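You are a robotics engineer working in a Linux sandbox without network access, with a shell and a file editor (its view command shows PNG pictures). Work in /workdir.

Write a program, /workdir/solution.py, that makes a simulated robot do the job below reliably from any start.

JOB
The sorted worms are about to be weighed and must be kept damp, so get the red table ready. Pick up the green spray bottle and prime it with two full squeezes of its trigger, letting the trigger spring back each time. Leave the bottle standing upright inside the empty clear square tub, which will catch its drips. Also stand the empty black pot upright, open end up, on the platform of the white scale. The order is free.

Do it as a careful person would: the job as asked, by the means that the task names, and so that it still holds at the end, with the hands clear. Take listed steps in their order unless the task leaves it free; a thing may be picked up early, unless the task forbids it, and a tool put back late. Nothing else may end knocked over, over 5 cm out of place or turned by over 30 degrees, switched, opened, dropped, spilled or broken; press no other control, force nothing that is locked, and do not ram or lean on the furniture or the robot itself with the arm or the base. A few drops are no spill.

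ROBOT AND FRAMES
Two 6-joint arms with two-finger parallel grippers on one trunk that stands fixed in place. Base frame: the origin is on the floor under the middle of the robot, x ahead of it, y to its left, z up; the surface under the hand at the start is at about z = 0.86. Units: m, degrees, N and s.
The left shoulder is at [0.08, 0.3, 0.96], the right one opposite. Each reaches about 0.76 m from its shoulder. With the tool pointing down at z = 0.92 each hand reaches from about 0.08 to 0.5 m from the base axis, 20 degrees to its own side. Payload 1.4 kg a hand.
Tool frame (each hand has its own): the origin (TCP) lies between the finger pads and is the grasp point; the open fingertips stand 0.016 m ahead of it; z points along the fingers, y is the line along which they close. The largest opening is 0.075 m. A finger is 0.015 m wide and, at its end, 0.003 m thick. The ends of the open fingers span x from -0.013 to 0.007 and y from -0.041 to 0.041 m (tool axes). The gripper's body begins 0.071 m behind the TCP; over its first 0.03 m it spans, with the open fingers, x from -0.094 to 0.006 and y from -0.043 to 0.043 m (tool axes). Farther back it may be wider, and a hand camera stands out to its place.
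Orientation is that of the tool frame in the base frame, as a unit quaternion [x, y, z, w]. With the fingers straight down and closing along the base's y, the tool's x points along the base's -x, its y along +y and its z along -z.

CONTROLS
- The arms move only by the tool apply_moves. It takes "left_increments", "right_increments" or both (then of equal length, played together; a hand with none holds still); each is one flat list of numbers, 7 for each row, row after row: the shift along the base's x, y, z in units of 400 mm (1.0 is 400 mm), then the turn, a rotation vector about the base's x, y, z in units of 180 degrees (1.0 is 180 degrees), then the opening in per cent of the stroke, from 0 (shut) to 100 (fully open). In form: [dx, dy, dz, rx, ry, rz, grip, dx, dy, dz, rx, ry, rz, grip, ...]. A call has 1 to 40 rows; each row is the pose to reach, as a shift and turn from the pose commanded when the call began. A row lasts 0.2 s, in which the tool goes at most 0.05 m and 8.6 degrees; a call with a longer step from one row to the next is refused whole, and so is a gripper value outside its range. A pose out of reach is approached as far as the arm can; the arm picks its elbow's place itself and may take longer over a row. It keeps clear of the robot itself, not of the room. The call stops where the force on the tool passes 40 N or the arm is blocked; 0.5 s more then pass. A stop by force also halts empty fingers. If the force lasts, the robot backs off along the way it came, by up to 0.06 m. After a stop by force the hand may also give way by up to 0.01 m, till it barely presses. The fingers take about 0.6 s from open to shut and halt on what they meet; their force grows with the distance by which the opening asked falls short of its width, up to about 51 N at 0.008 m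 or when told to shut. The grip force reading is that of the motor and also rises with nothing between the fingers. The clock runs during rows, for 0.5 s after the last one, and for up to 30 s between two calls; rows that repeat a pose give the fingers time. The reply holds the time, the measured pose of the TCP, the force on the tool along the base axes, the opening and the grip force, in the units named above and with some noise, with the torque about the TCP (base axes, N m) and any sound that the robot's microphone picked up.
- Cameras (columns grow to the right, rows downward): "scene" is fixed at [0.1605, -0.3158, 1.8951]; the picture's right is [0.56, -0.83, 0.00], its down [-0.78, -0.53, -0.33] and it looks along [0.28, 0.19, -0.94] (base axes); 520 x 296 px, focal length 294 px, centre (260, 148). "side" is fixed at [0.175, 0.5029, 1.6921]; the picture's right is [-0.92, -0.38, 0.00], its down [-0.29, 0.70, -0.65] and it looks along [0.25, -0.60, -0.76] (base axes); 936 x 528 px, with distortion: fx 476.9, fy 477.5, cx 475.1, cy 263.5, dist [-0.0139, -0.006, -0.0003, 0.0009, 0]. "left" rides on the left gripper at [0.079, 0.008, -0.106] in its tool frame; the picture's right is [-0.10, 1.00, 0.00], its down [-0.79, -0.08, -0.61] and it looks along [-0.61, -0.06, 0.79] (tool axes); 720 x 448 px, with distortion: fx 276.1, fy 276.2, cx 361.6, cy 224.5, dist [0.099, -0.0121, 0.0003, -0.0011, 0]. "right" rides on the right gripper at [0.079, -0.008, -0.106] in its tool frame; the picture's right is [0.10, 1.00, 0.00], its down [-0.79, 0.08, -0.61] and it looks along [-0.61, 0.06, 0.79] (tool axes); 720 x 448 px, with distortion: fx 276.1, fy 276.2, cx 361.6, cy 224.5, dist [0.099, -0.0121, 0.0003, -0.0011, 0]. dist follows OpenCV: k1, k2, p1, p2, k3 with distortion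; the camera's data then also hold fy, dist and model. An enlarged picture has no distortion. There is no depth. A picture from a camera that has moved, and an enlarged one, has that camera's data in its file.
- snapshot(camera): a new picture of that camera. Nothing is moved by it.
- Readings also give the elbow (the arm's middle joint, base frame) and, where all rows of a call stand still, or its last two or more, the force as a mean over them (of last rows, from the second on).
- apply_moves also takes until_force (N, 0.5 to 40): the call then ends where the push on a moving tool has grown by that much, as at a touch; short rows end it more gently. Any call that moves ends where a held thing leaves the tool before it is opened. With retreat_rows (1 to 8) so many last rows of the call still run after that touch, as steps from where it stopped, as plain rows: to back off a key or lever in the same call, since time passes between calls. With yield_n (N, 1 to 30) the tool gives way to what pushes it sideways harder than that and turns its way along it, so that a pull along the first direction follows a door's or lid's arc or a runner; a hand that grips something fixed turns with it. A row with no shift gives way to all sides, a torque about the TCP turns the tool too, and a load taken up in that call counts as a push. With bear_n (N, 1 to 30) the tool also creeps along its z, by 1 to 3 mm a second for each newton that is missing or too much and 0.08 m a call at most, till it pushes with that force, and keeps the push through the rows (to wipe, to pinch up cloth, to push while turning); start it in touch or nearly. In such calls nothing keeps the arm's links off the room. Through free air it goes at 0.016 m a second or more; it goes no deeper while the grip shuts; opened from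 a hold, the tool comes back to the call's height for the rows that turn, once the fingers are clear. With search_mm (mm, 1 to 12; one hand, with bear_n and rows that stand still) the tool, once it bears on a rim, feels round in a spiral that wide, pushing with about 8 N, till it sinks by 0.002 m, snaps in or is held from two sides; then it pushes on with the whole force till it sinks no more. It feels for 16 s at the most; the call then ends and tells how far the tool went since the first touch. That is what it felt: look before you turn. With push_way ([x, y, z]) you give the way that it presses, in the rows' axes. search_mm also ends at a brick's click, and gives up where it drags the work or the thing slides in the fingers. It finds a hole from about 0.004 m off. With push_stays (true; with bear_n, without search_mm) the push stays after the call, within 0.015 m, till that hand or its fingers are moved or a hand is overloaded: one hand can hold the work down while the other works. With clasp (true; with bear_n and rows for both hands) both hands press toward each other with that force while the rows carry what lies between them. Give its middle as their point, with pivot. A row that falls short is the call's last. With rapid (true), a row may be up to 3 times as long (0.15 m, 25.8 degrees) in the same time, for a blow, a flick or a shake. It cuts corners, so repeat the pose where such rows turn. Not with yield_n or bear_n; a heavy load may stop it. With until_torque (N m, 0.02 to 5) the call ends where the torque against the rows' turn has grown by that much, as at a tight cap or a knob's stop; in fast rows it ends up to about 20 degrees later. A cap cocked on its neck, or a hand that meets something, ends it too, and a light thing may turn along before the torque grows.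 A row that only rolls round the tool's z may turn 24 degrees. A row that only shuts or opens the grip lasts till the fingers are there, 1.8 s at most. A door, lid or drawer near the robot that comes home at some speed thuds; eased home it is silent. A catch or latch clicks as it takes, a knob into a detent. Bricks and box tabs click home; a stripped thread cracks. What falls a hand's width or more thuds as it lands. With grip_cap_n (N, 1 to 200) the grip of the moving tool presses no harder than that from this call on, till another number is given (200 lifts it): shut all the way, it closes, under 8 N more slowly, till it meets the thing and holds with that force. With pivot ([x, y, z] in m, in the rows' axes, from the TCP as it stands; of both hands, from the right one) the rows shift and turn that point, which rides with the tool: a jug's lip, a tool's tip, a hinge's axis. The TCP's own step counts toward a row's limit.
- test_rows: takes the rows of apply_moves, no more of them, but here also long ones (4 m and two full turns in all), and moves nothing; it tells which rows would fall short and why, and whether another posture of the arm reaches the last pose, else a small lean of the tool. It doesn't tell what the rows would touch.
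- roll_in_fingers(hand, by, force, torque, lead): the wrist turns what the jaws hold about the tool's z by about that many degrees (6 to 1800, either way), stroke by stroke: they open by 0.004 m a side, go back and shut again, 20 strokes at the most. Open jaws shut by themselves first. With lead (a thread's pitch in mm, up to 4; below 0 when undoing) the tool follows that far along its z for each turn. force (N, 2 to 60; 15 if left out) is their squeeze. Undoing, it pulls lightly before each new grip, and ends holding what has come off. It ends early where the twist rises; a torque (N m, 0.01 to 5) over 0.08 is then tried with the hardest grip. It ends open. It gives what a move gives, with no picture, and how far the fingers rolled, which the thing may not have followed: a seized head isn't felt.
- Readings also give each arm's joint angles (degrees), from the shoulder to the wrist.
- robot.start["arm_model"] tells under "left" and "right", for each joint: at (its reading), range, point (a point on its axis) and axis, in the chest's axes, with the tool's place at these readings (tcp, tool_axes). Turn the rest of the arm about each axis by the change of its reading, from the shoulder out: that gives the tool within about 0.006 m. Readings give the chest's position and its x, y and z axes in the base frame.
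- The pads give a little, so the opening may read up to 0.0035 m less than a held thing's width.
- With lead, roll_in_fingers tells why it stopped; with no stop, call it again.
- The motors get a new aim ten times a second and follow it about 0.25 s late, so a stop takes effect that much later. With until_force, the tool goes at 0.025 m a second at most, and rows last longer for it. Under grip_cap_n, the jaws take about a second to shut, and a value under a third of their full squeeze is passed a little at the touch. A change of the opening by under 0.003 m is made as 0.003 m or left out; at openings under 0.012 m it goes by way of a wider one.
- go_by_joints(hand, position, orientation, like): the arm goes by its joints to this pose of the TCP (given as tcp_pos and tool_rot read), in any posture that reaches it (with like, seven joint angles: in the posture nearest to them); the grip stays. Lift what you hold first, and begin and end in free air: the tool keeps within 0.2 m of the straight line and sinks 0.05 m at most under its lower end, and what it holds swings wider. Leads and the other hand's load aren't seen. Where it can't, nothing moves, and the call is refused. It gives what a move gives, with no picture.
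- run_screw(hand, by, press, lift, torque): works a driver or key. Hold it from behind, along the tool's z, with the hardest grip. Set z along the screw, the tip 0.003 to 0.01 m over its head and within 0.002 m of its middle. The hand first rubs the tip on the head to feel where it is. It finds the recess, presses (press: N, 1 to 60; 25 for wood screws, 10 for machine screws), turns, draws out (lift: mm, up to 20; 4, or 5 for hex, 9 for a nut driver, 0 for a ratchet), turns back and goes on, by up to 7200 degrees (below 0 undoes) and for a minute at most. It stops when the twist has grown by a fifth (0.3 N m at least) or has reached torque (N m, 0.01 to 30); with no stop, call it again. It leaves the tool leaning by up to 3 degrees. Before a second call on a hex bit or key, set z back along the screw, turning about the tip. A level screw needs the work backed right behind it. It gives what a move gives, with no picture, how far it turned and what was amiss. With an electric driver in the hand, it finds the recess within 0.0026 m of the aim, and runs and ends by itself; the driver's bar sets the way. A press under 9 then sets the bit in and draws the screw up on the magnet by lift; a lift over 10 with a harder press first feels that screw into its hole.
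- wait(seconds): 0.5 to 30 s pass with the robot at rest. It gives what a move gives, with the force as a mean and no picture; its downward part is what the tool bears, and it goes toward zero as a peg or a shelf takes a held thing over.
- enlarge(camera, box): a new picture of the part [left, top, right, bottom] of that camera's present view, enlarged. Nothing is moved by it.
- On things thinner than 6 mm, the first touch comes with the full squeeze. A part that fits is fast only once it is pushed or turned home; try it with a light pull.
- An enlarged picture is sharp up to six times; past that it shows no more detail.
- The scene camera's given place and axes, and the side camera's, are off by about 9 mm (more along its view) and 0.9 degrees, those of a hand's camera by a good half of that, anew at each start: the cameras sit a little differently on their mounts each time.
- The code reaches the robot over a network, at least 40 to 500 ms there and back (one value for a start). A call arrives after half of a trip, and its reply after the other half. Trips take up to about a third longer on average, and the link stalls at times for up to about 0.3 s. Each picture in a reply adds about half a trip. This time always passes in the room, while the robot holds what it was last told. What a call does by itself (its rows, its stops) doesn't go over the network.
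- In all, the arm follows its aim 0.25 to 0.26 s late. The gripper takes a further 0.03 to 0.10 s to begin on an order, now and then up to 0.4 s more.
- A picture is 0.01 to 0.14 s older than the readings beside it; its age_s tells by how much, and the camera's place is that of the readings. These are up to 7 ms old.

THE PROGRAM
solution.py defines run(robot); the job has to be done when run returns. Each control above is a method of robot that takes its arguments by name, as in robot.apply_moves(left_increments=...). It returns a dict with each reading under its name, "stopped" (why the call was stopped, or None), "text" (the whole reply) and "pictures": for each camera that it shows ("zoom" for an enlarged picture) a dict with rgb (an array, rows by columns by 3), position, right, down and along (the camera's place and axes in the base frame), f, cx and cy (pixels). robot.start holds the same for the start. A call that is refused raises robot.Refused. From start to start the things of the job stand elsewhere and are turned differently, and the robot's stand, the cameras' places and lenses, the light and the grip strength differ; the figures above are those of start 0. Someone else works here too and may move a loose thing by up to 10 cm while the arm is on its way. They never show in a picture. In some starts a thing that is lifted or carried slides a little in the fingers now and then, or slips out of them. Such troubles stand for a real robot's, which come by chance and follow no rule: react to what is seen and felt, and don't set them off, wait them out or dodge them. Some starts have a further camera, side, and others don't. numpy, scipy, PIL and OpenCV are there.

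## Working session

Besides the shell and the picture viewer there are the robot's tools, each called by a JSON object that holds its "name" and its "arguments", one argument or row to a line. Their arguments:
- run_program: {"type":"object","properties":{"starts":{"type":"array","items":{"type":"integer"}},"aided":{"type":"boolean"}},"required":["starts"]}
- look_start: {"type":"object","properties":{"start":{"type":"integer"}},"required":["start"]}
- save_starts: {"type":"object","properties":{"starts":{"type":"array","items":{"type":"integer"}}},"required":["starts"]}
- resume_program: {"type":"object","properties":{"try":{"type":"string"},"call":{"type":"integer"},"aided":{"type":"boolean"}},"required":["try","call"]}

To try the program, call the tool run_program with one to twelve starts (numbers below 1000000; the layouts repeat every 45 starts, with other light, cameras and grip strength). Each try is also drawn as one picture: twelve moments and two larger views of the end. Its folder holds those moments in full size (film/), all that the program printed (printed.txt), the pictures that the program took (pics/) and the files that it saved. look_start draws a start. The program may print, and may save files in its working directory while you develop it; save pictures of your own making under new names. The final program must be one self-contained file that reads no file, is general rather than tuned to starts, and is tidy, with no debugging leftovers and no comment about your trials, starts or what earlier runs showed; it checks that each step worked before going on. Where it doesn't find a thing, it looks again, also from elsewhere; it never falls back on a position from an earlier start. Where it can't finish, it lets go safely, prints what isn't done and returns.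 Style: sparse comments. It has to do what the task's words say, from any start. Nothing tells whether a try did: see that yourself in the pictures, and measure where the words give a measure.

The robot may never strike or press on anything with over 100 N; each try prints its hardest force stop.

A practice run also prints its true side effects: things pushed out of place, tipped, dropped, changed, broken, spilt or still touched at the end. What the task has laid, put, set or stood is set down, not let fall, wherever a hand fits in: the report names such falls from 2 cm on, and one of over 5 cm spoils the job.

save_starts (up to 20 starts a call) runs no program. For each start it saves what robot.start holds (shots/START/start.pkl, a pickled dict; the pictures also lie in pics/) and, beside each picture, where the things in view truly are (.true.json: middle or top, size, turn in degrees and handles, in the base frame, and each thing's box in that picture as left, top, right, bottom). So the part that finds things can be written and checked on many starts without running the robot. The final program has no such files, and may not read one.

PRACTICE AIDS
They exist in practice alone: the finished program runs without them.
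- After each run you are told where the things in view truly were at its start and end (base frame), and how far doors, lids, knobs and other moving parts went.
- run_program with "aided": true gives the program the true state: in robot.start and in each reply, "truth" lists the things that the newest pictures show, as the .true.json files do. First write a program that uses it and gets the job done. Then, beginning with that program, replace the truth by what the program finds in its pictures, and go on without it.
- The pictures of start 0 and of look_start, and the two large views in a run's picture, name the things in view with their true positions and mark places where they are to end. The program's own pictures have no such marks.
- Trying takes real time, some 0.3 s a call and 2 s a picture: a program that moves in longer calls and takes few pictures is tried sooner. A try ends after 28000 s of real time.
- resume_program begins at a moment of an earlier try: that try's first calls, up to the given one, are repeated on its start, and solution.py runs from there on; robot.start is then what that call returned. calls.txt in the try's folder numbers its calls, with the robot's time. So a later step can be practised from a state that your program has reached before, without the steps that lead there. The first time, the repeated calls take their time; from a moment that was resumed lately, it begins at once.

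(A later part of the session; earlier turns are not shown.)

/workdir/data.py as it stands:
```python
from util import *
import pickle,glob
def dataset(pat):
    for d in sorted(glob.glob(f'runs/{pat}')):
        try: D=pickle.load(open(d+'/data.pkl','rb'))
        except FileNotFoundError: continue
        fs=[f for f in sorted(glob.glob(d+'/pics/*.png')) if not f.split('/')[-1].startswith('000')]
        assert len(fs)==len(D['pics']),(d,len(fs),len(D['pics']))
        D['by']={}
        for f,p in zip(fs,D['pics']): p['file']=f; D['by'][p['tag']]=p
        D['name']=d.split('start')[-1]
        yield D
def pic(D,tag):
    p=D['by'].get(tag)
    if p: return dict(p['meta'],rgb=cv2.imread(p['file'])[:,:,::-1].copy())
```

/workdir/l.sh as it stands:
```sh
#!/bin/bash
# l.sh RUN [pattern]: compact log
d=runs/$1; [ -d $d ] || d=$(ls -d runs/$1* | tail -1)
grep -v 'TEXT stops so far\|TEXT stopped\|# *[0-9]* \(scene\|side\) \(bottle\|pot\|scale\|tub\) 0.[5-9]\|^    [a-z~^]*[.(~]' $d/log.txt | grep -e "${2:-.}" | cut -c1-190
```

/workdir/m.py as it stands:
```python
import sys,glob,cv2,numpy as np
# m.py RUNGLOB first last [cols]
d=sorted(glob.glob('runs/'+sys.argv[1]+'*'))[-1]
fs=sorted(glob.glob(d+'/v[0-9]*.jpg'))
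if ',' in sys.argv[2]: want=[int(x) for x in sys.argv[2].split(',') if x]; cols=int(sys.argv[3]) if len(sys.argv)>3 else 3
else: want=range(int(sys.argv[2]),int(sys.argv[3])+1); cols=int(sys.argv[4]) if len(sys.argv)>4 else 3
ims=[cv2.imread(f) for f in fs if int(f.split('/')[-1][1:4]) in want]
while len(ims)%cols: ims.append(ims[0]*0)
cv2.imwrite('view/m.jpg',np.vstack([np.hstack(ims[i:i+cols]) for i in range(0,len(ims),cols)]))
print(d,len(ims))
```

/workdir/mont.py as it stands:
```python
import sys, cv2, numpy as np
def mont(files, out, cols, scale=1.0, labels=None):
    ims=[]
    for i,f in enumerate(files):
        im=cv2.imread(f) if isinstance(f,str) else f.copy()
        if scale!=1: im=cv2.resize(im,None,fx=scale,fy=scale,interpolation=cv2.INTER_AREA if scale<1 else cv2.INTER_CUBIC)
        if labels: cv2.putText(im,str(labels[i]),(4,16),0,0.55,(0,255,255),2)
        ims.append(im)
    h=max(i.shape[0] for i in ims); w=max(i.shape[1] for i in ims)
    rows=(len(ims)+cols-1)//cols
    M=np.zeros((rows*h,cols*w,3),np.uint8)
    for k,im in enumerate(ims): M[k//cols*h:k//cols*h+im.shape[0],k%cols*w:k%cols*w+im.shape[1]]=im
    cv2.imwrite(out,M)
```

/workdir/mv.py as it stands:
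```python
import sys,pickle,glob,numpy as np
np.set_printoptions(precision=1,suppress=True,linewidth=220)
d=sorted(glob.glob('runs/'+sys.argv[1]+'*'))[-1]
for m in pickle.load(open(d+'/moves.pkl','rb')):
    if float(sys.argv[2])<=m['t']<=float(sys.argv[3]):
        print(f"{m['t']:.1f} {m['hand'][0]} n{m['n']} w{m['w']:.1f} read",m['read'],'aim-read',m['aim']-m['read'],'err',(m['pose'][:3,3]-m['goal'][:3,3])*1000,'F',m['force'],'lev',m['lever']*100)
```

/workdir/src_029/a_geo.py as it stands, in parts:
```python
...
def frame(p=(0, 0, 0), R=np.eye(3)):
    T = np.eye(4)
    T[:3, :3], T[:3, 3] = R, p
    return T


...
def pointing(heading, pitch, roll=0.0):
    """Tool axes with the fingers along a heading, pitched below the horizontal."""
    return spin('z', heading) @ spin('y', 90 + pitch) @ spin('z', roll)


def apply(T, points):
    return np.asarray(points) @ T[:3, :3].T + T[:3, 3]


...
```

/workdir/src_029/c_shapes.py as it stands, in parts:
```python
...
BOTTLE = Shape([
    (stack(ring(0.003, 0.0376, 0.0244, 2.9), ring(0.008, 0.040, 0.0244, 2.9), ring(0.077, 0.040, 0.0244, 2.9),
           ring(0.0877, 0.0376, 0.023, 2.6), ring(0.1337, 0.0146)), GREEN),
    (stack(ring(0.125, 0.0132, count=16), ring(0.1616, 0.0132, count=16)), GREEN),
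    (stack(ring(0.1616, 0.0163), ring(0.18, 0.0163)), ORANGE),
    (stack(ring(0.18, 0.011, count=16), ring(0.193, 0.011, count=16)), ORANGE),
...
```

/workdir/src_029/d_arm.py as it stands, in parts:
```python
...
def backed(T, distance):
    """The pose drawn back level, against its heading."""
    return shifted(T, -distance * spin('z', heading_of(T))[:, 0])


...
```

```bash
cd /workdir && python3 m.py 029_start15 9,10,11,14 2; python3 mv.py 029_start15 40 64; ls runs/029_start15/film; ./l.sh 029_start12 | sed -n '/take pot/,$p' | head -40
```

```text
runs/029_start15 4
40.9 r n25 w0.0 read [ 40.6  27.9  68.   30.4 -69.   34.9] aim-read [ 0.3  0.7 -0.4  0.1 -0.6 -0. ] err [ 0.1 -2.3  2.9] F [-3.6 -5.  -1.8] lev [48.  35.6 10.5]
47.4 r n25 w0.0 read [-11.5  73.7  24.9 -37.8  83.   29. ] aim-read [-0.1  1.4 -0.8 -0.7  0.4  0.7] err [0.  1.2 8.8] F [ 7.2 -2.   0.3] lev [58.6 33.2  8.3]
50.0 r n6 w0.0 read [-11.6  74.1  12.8  13.9  85.5  -2.3] aim-read [-0.2  0.4 -3.4  3.6  0.5 -1.6] err [  1.2   2.4 -10.2] F [10.9 -0.6 -2. ] lev [58.5 33.1  7.9]
51.0 r n2 w0.0 read [-11.8  73.8  11.2  15.8  86.1  -3.4] aim-read [-0.3 -0.8 -0.9  3.   0.3 -1.9] err [-0.6  0.8 -0.6] F [ 3.1  0.3 -0.7] lev [58.3 32.9  7.8]
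53.5 r n9 w0.0 read [-5.3 74.3 10.  10.4 79.7  2.8] aim-read [ 0.3 -0.1  0.4 -0.9 -0.4  0. ] err [-10.  -4.   8.] F [-9.8 -0.4  0.7] lev [60.3 34.9  9.8]
54.5 r n2 w0.0 read [-4.8 72.9 14.   6.3 78.9  2.9] aim-read [ 0.2  2.  -2.9  1.4 -0.1  0.3] err [-8.3  0.2  5.3] F [-13.3   1.2   0.1] lev [60.5 35.3 10.1]
55.5 r n2 w0.0 read [-4.8 74.8 11.1  7.3 79.   3.7] aim-read [ 0.3  1.3 -1.4  1.3 -0.2 -0.2] err [-6.9  0.3  1.4] F [-0.2 -1.2  0.8] lev [60.7 35.2 10. ]
56.5 r n2 w0.0 read [-4.8 73.4 14.8  6.1 78.8  3.4] aim-read [ 0.2  2.2 -3.9  2.3 -0.  -0.1] err [-8.5  0.8 -4.9] F [-10.    0.5   0.7] lev [60.5 35.2 10. ]
57.6 r n2 w0.0 read [-4.8 74.2 13.2  7.1 79.   3.5] aim-read [ 0.3  1.6 -3.4  2.  -0.1 -0.2] err [-8.3  0.4 -5.2] F [-14.8   1.    0.7] lev [60.5 35.1  9.9]
59.0 r n2 w0.0 read [-4.6 74.3 13.2  7.4 78.3  3.8] aim-read [ 0.3  0.7 -1.9  1.  -0.2 -0. ] err [-8.9 -0.3 -7.3] F [ 8.9 -0.7 -0.2] lev [60.7 35.3 10.1]
60.2 r n2 w0.0 read [-4.6 75.8  9.4  9.5 78.3  3.7] aim-read [ 0.3  0.1 -0.  -0.1 -0.2  0.2] err [-8.3 -0.1 -4.7] F [ 6.6 -1.1  0.6] lev [60.8 35.2 10.1]
61.5 r n2 w0.0 read [-4.5 75.  12.2  7.9 78.2  3.9] aim-read [ 0.2  0.1 -1.  -0.1 -0.   0.4] err [ -9.2   0.7 -10.5] F [-1.8 -0.3 -1.1] lev [60.8 35.3 10.1]
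63.0 r n3 w0.0 read [-4.5 75.  12.1  7.9 78.2  3.9] aim-read [ 0.2  0.1 -1.  -0.1 -0.   0.4] err [ -9.2   0.8 -10.4] F [-2.8  0.  -0.6] lev [60.8 35.3 10.1]
00_0s.png
01_34s.png
02_59s.png
03_90s.png
04_115s.png
05_143s.png
06_180s.png
07_216s.png
08_268s.png
09_338s.png
10_400s.png
11_467s.png
238s take pot left z0.144 a0 p22
   #81 track pot 0.48 (0.425,0.179,0.882 y6 t5) d[-11.    0.8  -0.2]
   #82 track pot 0.15 (0.429,0.183,0.883 y2 t5) d[3.5 4.  0.8]
Setback: the left camera does not see the pot where it was
247s let go [ 0.4  0.6 -0.1]
254s observe {bottle:(0.450,-0.410,0.864 y38 t0) pot:(0.449,0.202,0.860 y1 t0) scale:(0.693,0.041,0.860 y67 t0) tub:(0.457,-0.404,0.860 y59 t0)} {bottle:2 pot:2 scale:2 tub:2}
   #91 track pot 0.50 (0.454,0.177,0.881 y2 t4) d[  5.3 -25.1  21.1]
264s take pot left z0.144 a0 p22
   #92 track pot 0.48 (0.444,0.179,0.880 y6 t5) d[-9.8  2.2 -1. ]
   #93 track pot 0.34 (0.444,0.185,0.881 y8 t2) d[-0.6  6.6  1.8]
273s grasp error [-0.2  1.   0.4] [ 2.2 -0.8  2.2]
275s shut 0.0067
    truth black [0.459, 0.198, 0.937] -20.0 1 [0.86, 1.015]
   #94 track pot 0.68 (0.452,0.186,0.872 y9 t4) d[ 8.  -0.2 -9.4]
275s load 0.0067 [-0.3 -0.1 -9.2] [ 0.1 -3.5  1. ]
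    truth black [0.459, 0.196, 0.953] -20.0 2 [0.874, 1.032]
   #95 track pot 0.68 (0.450,0.182,0.888 y9 t3) d[-1.2 -1.8 -1. ]
277s load 0.0067 [-0.6  0.  -0.4] [-0.6  0.4 -0.3]
   #96 scene align pot 0.53 (0.460,0.193,0.877 y9 t1) d[ 0.6  8.6 10.8]
277s align scene pot 0.5308 [-3.8 -0.7  0. ]
   #98 side align pot 0.35 (0.461,0.203,0.871 y7 t1) d[-7.1 -7.4  4.7]
277s align side pot 0.3506 [-11.6 -19.5   0. ]
277s observe {bottle:(0.450,-0.410,0.864 y38 t0) pot:(0.452,0.187,0.867 y9 t2) scale:(0.689,0.029,0.861 y67 t0) tub:(0.457,-0.404,0.860 y59 t0)} {scale:2}
    truth black [0.657, 0.018, 0.994] -57.0 16 [0.895, 1.092]
   #100 track pot 0.68 (0.659,-0.012,0.945 y-39 t16) d[ -1.2 -44.7  -5.7]
284s load 0.0056 [3.7 1.5 2.8] [-13.5   3.6 -10.7]
   #101 scene align pot 0.73 (0.652,-0.002,0.926 y-43 t16) d[-15.9  -9.3   1.7]
284s align scene pot 0.7254 [ 12.2 -11.3   0. ]
   #103 side align pot 0.53 (0.648,-0.001,0.925 y-44 t16) d[-7.5 -6.   1. ]
284s align side pot 0.5266 [ 16.2 -14.2   0. ]
284s observe {bottle:(0.450,-0.410,0.864 y38 t0) pot:(0.664,-0.015,0.924 y-39 t15) scale:(0.708,0.022,0.860 y67 t0) tub:(0.457,-0.404,0.860 y59 t0)} {scale:2}
295s lower -6 [-0.3 -0.1  4.7] [-0.1 -0.7 -0.3] [ 5.5 -3.2  3.4]
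296s lower -14 [0.7 0.3 3. ] [-0.  -1.6 -0.3] [ 5.7 -3.   3.9]
299s let go [-2.   1.3  5.1]
307s observe {bottle:(0.465,-0.430,0.863 y38 t0) pot:(0.686,0.028,0.889 y-1 t0) scale:(0.708,0.022,0.860 y67 t0) tub:(0.471,-0.423,0.860 y59 t0)} {bottle:2 pot:2 scale:2 tub:2}
The job is done.
```

View /workdir/view/m.jpg

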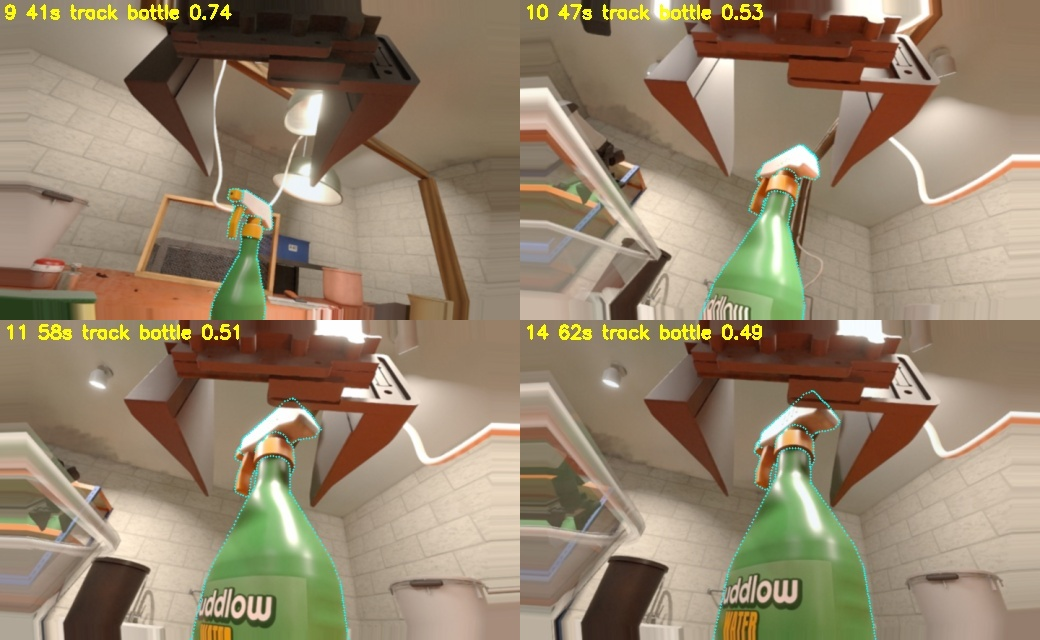

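View /workdir/runs/029_start15/film.png

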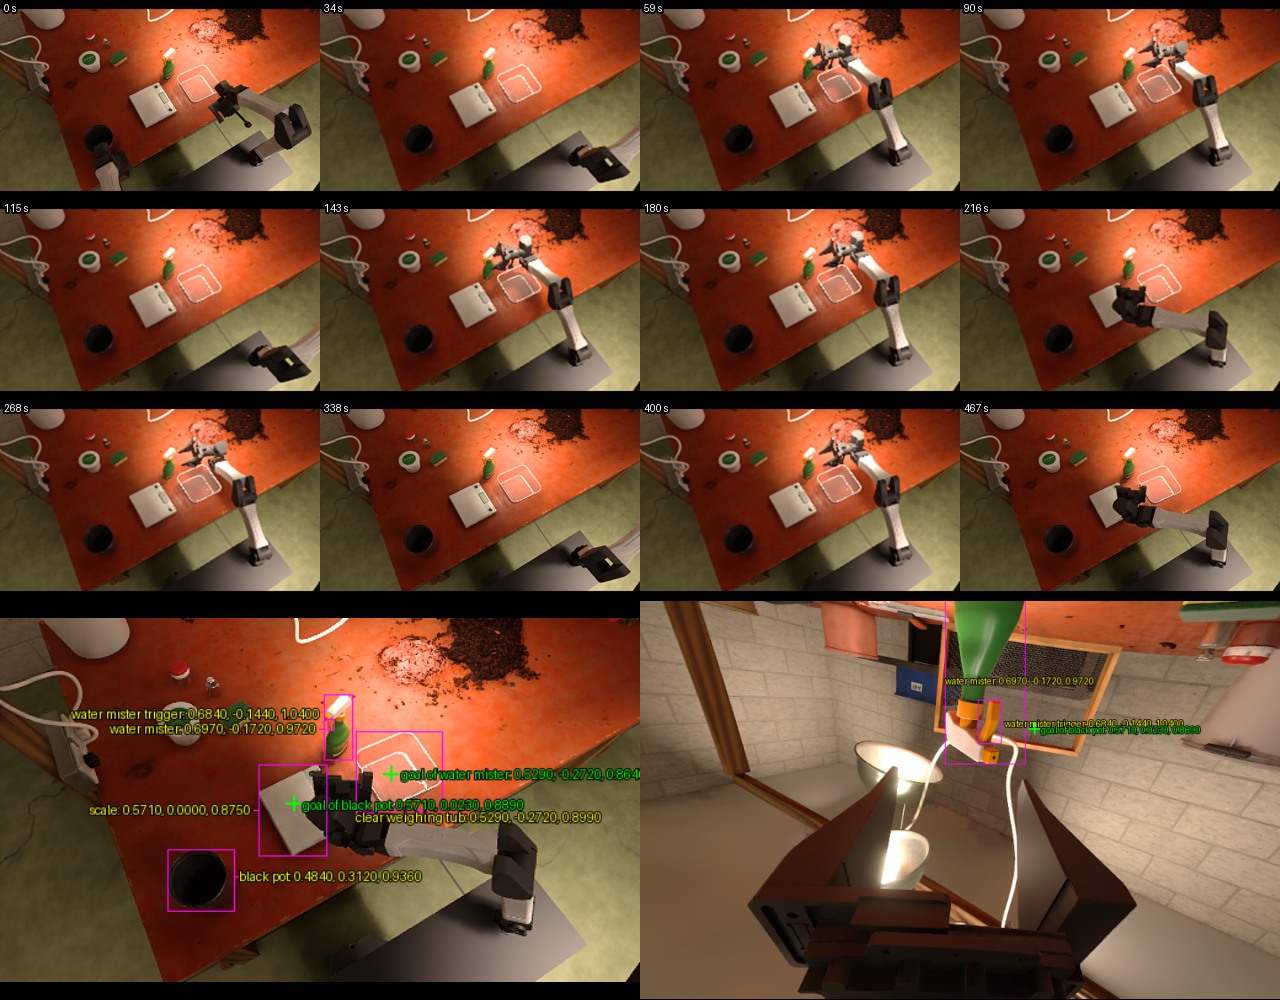

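```bash
cd /workdir && cat > c1.py <<'E'
from dev import *
prof=np.array([(-44.8,-37.1),(-17.5,3.5),(-5.4,16.4),(4.7,16.3),(6.8,14.2),(7.7,-54.4),(-56,-54.4)])
g=np.array([(x,z) for x in np.arange(-56,8.1,1.5) for z in np.arange(-54,16.5,1.5) if cv2.pointPolygonTest(prof.astype(np.float32),(float(x),float(z)),False)>=0])
th=np.interp(g[:,1],[-54.4,-12.7,14.2,16.4],[22.8,7.1,3,3])
def finger(op): return np.vstack([np.column_stack([g[:,0],s*(op*500+k*th),g[:,1]]) for s in(-1,1) for k in(0,.5,1)])/1000
body=np.array([[x,y,-.071] for x in np.arange(-.094,.007,.004) for y in np.arange(-.043,.044,.006)])
names='body neck collar stem head tail nozzle trig trig'.split()
def clr(P,skip):
    d=[(P@pl[:,:3].T+pl[:,3]).max(1).min() if i not in skip else 1 for i,pl in enumerate(BOTTLE.planes)]
    return min(d)*1000,names[int(np.argmin(d))]
def test(angle,pitch,z,dz=-.005):
    T=frame((0,0,z),pointing(angle,pitch))@frame((0,0,dz))
    shut=clr(apply(T,np.vstack([finger(.0275),body])),(0,1,2,3))
    best=max((min(clr(apply(backed(T,b),finger(op)),()) for b in(0,.008,.016,.025,.035,.05)),op) for op in(.04,.044,.048,.052,.056,.06,.066,.075))
    low=apply(T,finger(.0275))[:,2].min()
    col=clr(apply(T,finger(.0275)),(0,1,3,4,5,6,7,8))[0]
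    return shut,best,low,col
for pitch,z in ((-9,.143),(0,.143),(10,.143),(20,.143),(30,.143)):
    print('pitch',pitch,z)
    for a in (0,20,40,50,60,70,80,90,100,110,120,130,140,150,160,170,180):
        s,b,low,col=test(a,pitch,z); print(f'   a{a}: shut {s[0]:.0f} {s[1]} open {b[0][0]:.0f} {b[0][1]} @{b[1]*1000:.0f}',end='')
        if a in(50,90,130,180): print()
    print('  low',low,'collar',col)
E
python3 c1.py
```

```text
pitch -9 0.143
   a0: shut 7 tail open 21 collar @75   a20: shut 8 tail open 12 tail @75   a40: shut 7 tail open 14 tail @75   a50: shut 7 tail open 10 trig @75
   a60: shut 8 tail open 8 trig @52   a70: shut 9 tail open 8 collar @48   a80: shut 13 tail open 8 trig @52   a90: shut 15 tail open 8 collar @48
   a100: shut 12 trig open 6 collar @44   a110: shut 8 trig open 4 collar @40   a120: shut 5 trig open 1 trig @40   a130: shut 1 trig open -1 trig @75
   a140: shut -3 trig open 2 trig @75   a150: shut -3 trig open 6 trig @75   a160: shut -3 trig open 11 trig @75   a170: shut -0 trig open 18 nozzle @75   a180: shut 7 trig open 21 collar @75
  low 0.12685654817846043 collar 0.4644927930639552
pitch 0 0.143
   a0: shut 3 tail open 21 collar @75   a20: shut 0 tail open 10 tail @75   a40: shut -0 tail open 8 tail @75   a50: shut 1 tail open 9 tail @75
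   a60: shut 3 tail open 5 trig @75   a70: shut 5 tail open 5 tail @48   a80: shut 9 tail open 7 tail @48   a90: shut 12 tail open 8 trig @48
   a100: shut 12 trig open 6 collar @44   a110: shut 9 trig open 4 collar @40   a120: shut 5 trig open 1 trig @40   a130: shut 0 trig open -1 trig @75
   a140: shut -3 trig open 2 trig @75   a150: shut -3 trig open 6 trig @75   a160: shut -4 trig open 9 nozzle @75   a170: shut -0 trig open 16 head @75   a180: shut 7 trig open 21 collar @75
  low 0.13599999999999998 collar -1.0315057500000016
pitch 10 0.143
   a0: shut 3 tail open 21 collar @75   a20: shut -6 tail open 10 tail @75   a40: shut -5 tail open 3 tail @75   a50: shut -4 tail open 4 tail @75
   a60: shut -3 tail open 4 tail @75   a70: shut 1 tail open 2 trig @75   a80: shut 4 tail open 3 tail @56   a90: shut 7 tail open 5 tail @44
   a100: shut 10 trig open 5 trig @44   a110: shut 6 trig open 2 trig @40   a120: shut 2 trig open -2 trig @40   a130: shut -3 trig open -1 trig @75
   a140: shut -4 trig open 2 nozzle @75   a150: shut -4 trig open 2 nozzle @75   a160: shut -4 trig open 8 nozzle @75   a170: shut -1 nozzle open 16 head @75   a180: shut 2 head open 21 collar @75
  low 0.13584707558176354 collar -2.214037254290431
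pitch 20 0.143
   a0: shut 2 head open 21 collar @75   a20: shut -7 tail open 10 tail @75   a40: shut -8 tail open 3 tail @75   a50: shut -8 tail open 1 tail @75
   a60: shut -6 tail open 1 tail @75   a70: shut -4 tail open 1 tail @75   a80: shut -1 tail open -2 tail @48   a90: shut 3 tail open 1 tail @40
   a100: shut 5 head open 3 trig @40   a110: shut 2 head open -1 trig @40   a120: shut -2 trig open -3 trig @75   a130: shut -4 nozzle open -4 nozzle @66
   a140: shut -5 head open -3 nozzle @75   a150: shut -7 head open 2 nozzle @75   a160: shut -9 head open 8 nozzle @75   a170: shut -4 head open 16 head @75   a180: shut -3 nozzle open 21 collar @75
  low 0.1344114891524208 collar -2.5221208874569925
pitch 30 0.143
   a0: shut 2 head open 21 collar @75   a20: shut -7 tail open 10 tail @75   a40: shut -7 tail open 3 tail @75   a50: shut -8 tail open 0 tail @75
   a60: shut -7 tail open -1 tail @75   a70: shut -8 tail open -2 tail @75   a80: shut -6 tail open -2 trig @75   a90: shut -3 tail open -3 trig @75
   a100: shut -2 head open -2 trig @44   a110: shut -6 head open -5 nozzle @75   a120: shut -8 head open -4 nozzle @75   a130: shut -11 head open -5 head @66
   a140: shut -10 head open -4 nozzle @75   a150: shut -11 head open 2 nozzle @75   a160: shut -9 head open 8 nozzle @75   a170: shut -5 nozzle open 16 head @75   a180: shut -5 nozzle open 21 collar @75
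  low 0.13323686027918558 collar -2.5308238499657607
```

```bash
cd /workdir && python3 m.py 029_start12 81,82,91,92,93,94,95,100,96 3; for n in 1 2 4 7 25 34; do ./l.sh 029_start$n 'track pot\|take pot\|truth black\|shut 0.0[01]' | awk '{printf "%s | ", $0} END{print ""}' | sed 's/  */ /g; s/track pot//g; s/truth black/T/g' | cut -c1-900; done
```

```text
runs/029_start12 9
 T [0.481, 0.341, 0.936] -45.0 0 [0.86, 1.013] | #64  0.44 (0.446,0.348,0.833 y0 t2) d[-32.3 12.6 -27.2] | 254s take pot left z0.144 a0 p22 | #65  0.61 (0.474,0.346,0.835 y-7 t5) d[27.9 -2.4 2.7] | #66  0.66 (0.472,0.346,0.837 y-6 t7) d[-2. -0.4 1.9] | #67  0.52 (0.479,0.343,0.839 y-7 t5) d[ 6.3 -3. 2.2] | #68  0.54 (0.478,0.342,0.839 y-7 t5) d[-0.2 -0.2 -0.7] | 273s shut 0.0104 | T [0.48, 0.34, 0.938] -44.0 1 [0.859, 1.016] | #69  0.44 (0.474,0.344,0.840 y-7 t7) d[-4.6 2.2 0.8] | T [0.488, 0.331, 0.949] -48.0 8 [0.862, 1.036] | #70  0.52 (0.488,0.323,0.851 y-9 t7) d[ 15. -21.3 -8.9] | T [0.712, 0.113, 1.014] -84.0 5 [0.931, 1.098] | #75  0.53 (0.701,0.116,0.886 y-45 t7) d[-4.8 -8.7 -4.6] | 
 T [0.439, 0.328, 0.936] -95.0 0 [0.86, 1.013] | #63  0.73 (0.446,0.346,0.871 y-4 t7) d[ 8.6 25.8 11.9] | 233s take pot left z0.148 a0 p45 | #64  0.66 (0.445,0.350,0.873 y-3 t7) d[-1.6 3.4 1.6] | #65  0.67 (0.443,0.347,0.872 y-2 t7) d[-1.6 -3. -0.6] | #66  0.67 (0.443,0.344,0.872 y-2 t7) d[ 0. -2.2 -0. ] | 248s shut 0.0064 | T [0.446, 0.329, 0.937] -100.0 0 [0.86, 1.014] | #67  0.67 (0.450,0.345,0.873 y-6 t6) d[ 5.6 -0.9 -0.9] | T [0.448, 0.309, 0.947] -100.0 16 [0.852, 1.043] | #68  0.63 (0.450,0.306,0.882 y-6 t9) d[ -1.4 -38.5 -15.9] | T [0.581, 0.079, 0.996] -138.0 3 [0.916, 1.075] | #73  0.67 (0.596,0.085,0.936 y-45 t5) d[-0.5 -0.8 -0.7] | 
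 T [0.458, 0.278, 0.936] -85.0 0 [0.86, 1.013] | #59  0.62 (0.460,0.269,0.871 y-5 t3) d[-0.6 -7.2 11.7] | 227s take pot left z0.144 a0 p22 | #60  0.69 (0.463,0.270,0.869 y-6 t3) d[ 2.5 1.6 -2. ] | #61  0.60 (0.463,0.274,0.870 y-7 t1) d[0.3 3.7 1.5] | #62  0.65 (0.462,0.274,0.869 y-7 t1) d[-1.6 0.1 -1.1] | 241s shut 0.0092 | T [0.468, 0.276, 0.938] -90.0 2 [0.859, 1.016] | #63  0.61 (0.474,0.271,0.871 y-11 t2) d[10.4 -3.4 -0.4] | T [0.48, 0.258, 0.947] -96.0 15 [0.85, 1.044] | #64  0.66 (0.494,0.233,0.885 y-12 t17) d[ 18.3 -37.1 -8.7] | T [0.697, 0.122, 0.997] -125.0 4 [0.915, 1.079] | #69  0.64 (0.698,0.108,0.933 y-45 t4) d[-3.6 -8.2 -2.4] | 
 T [0.429, 0.246, 0.936] 49.0 0 [0.86, 1.013] | #101  0.66 (0.435,0.250,0.865 y-9 t1) d[-1.6 0.9 4.7] | 346s take pot left z0.148 a0 p45 | #102  0.61 (0.433,0.250,0.864 y-9 t1) d[-1.5 -0.2 -0.1] | #103  0.63 (0.433,0.248,0.864 y-10 t1) d[-0. -1.9 -0.8] | 361s shut 0.0072 | T [0.447, 0.244, 0.937] 65.0 1 [0.86, 1.014] | #104  0.46 (0.444,0.249,0.865 y-2 t1) d[8. 0.7 0.7] | T [0.448, 0.255, 0.944] 64.0 9 [0.855, 1.034] | #105  0.65 (0.453,0.269,0.874 y1 t10) d[ 6.7 20.2 -16.5] | T [0.623, 0.218, 0.996] 94.0 1 [0.918, 1.075] | #110  0.58 (0.629,0.219,0.928 y31 t2) d[ 1.3 0.3 -0.1] | 
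 T [0.51, 0.307, 0.936] 91.0 0 [0.86, 1.013] | #41  0.67 (0.517,0.300,0.878 y-4 t3) d[ -2.1 -19.5 18.9] | 149s take pot left z0.144 a0 p22 | #42  0.66 (0.517,0.301,0.876 y-3 t3) d[-0.1 0.4 -2.4] | #43  0.52 (0.515,0.304,0.875 y-5 t1) d[-2.1 3.9 -0.5] | 158s shut 0.0093 | T [0.518, 0.303, 0.938] 87.0 1 [0.86, 1.016] | #44  0.55 (0.525,0.300,0.876 y-4 t5) d[ 7.7 -4.3 -1. ] | T [0.519, 0.302, 0.954] 85.0 3 [0.873, 1.034] | #45  0.53 (0.527,0.296,0.894 y-6 t6) d[ 4.5 -5.6 -1.3] | T [0.665, 0.049, 1.002] 61.0 2 [0.924, 1.081] | #53  0.53 (0.667,0.039,0.944 y-29 t3) d[ 0.1 -0. -0.1] | 
 T [0.437, 0.264, 0.936] 100.0 0 [0.86, 1.013] | #62  0.65 (0.446,0.244,0.867 y-9 t4) d[ 4.2 -16.8 7.3] | 221s take pot left z0.146 a0 p16 | #63  0.69 (0.444,0.246,0.868 y-11 t6) d[-1.7 2.6 0.4] | #64  0.35 (0.437,0.249,0.861 y-14 t6) d[-7.2 2.9 -6.6] | #65  0.36 (0.438,0.252,0.861 y-15 t5) d[0.7 2.9 0.5] | T [0.436, 0.264, 0.936] 100.0 0 [0.86, 1.013] | #66  0.39 (0.437,0.252,0.861 y-16 t5) d[-1.2 0. -0.3] | 236s shut 0.014 | T [0.434, 0.269, 0.939] 91.0 3 [0.858, 1.02] | #67  0.43 (0.428,0.259,0.869 y-21 t6) d[-9.3 7.8 5.5] | T [0.434, 0.279, 0.948] 92.0 7 [0.861, 1.034] | #68  0.42 (0.430,0.277,0.879 y-22 t3) d[ 3.4 19.6 -8.9] | T [0.748, 0.101, 0.993] 99.0 4 [0.912, 1.074] | #73  0.42 (0.751,0.092,0.927 y-18 t5) d[ 1.9 0.6 -0.9] | 
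```

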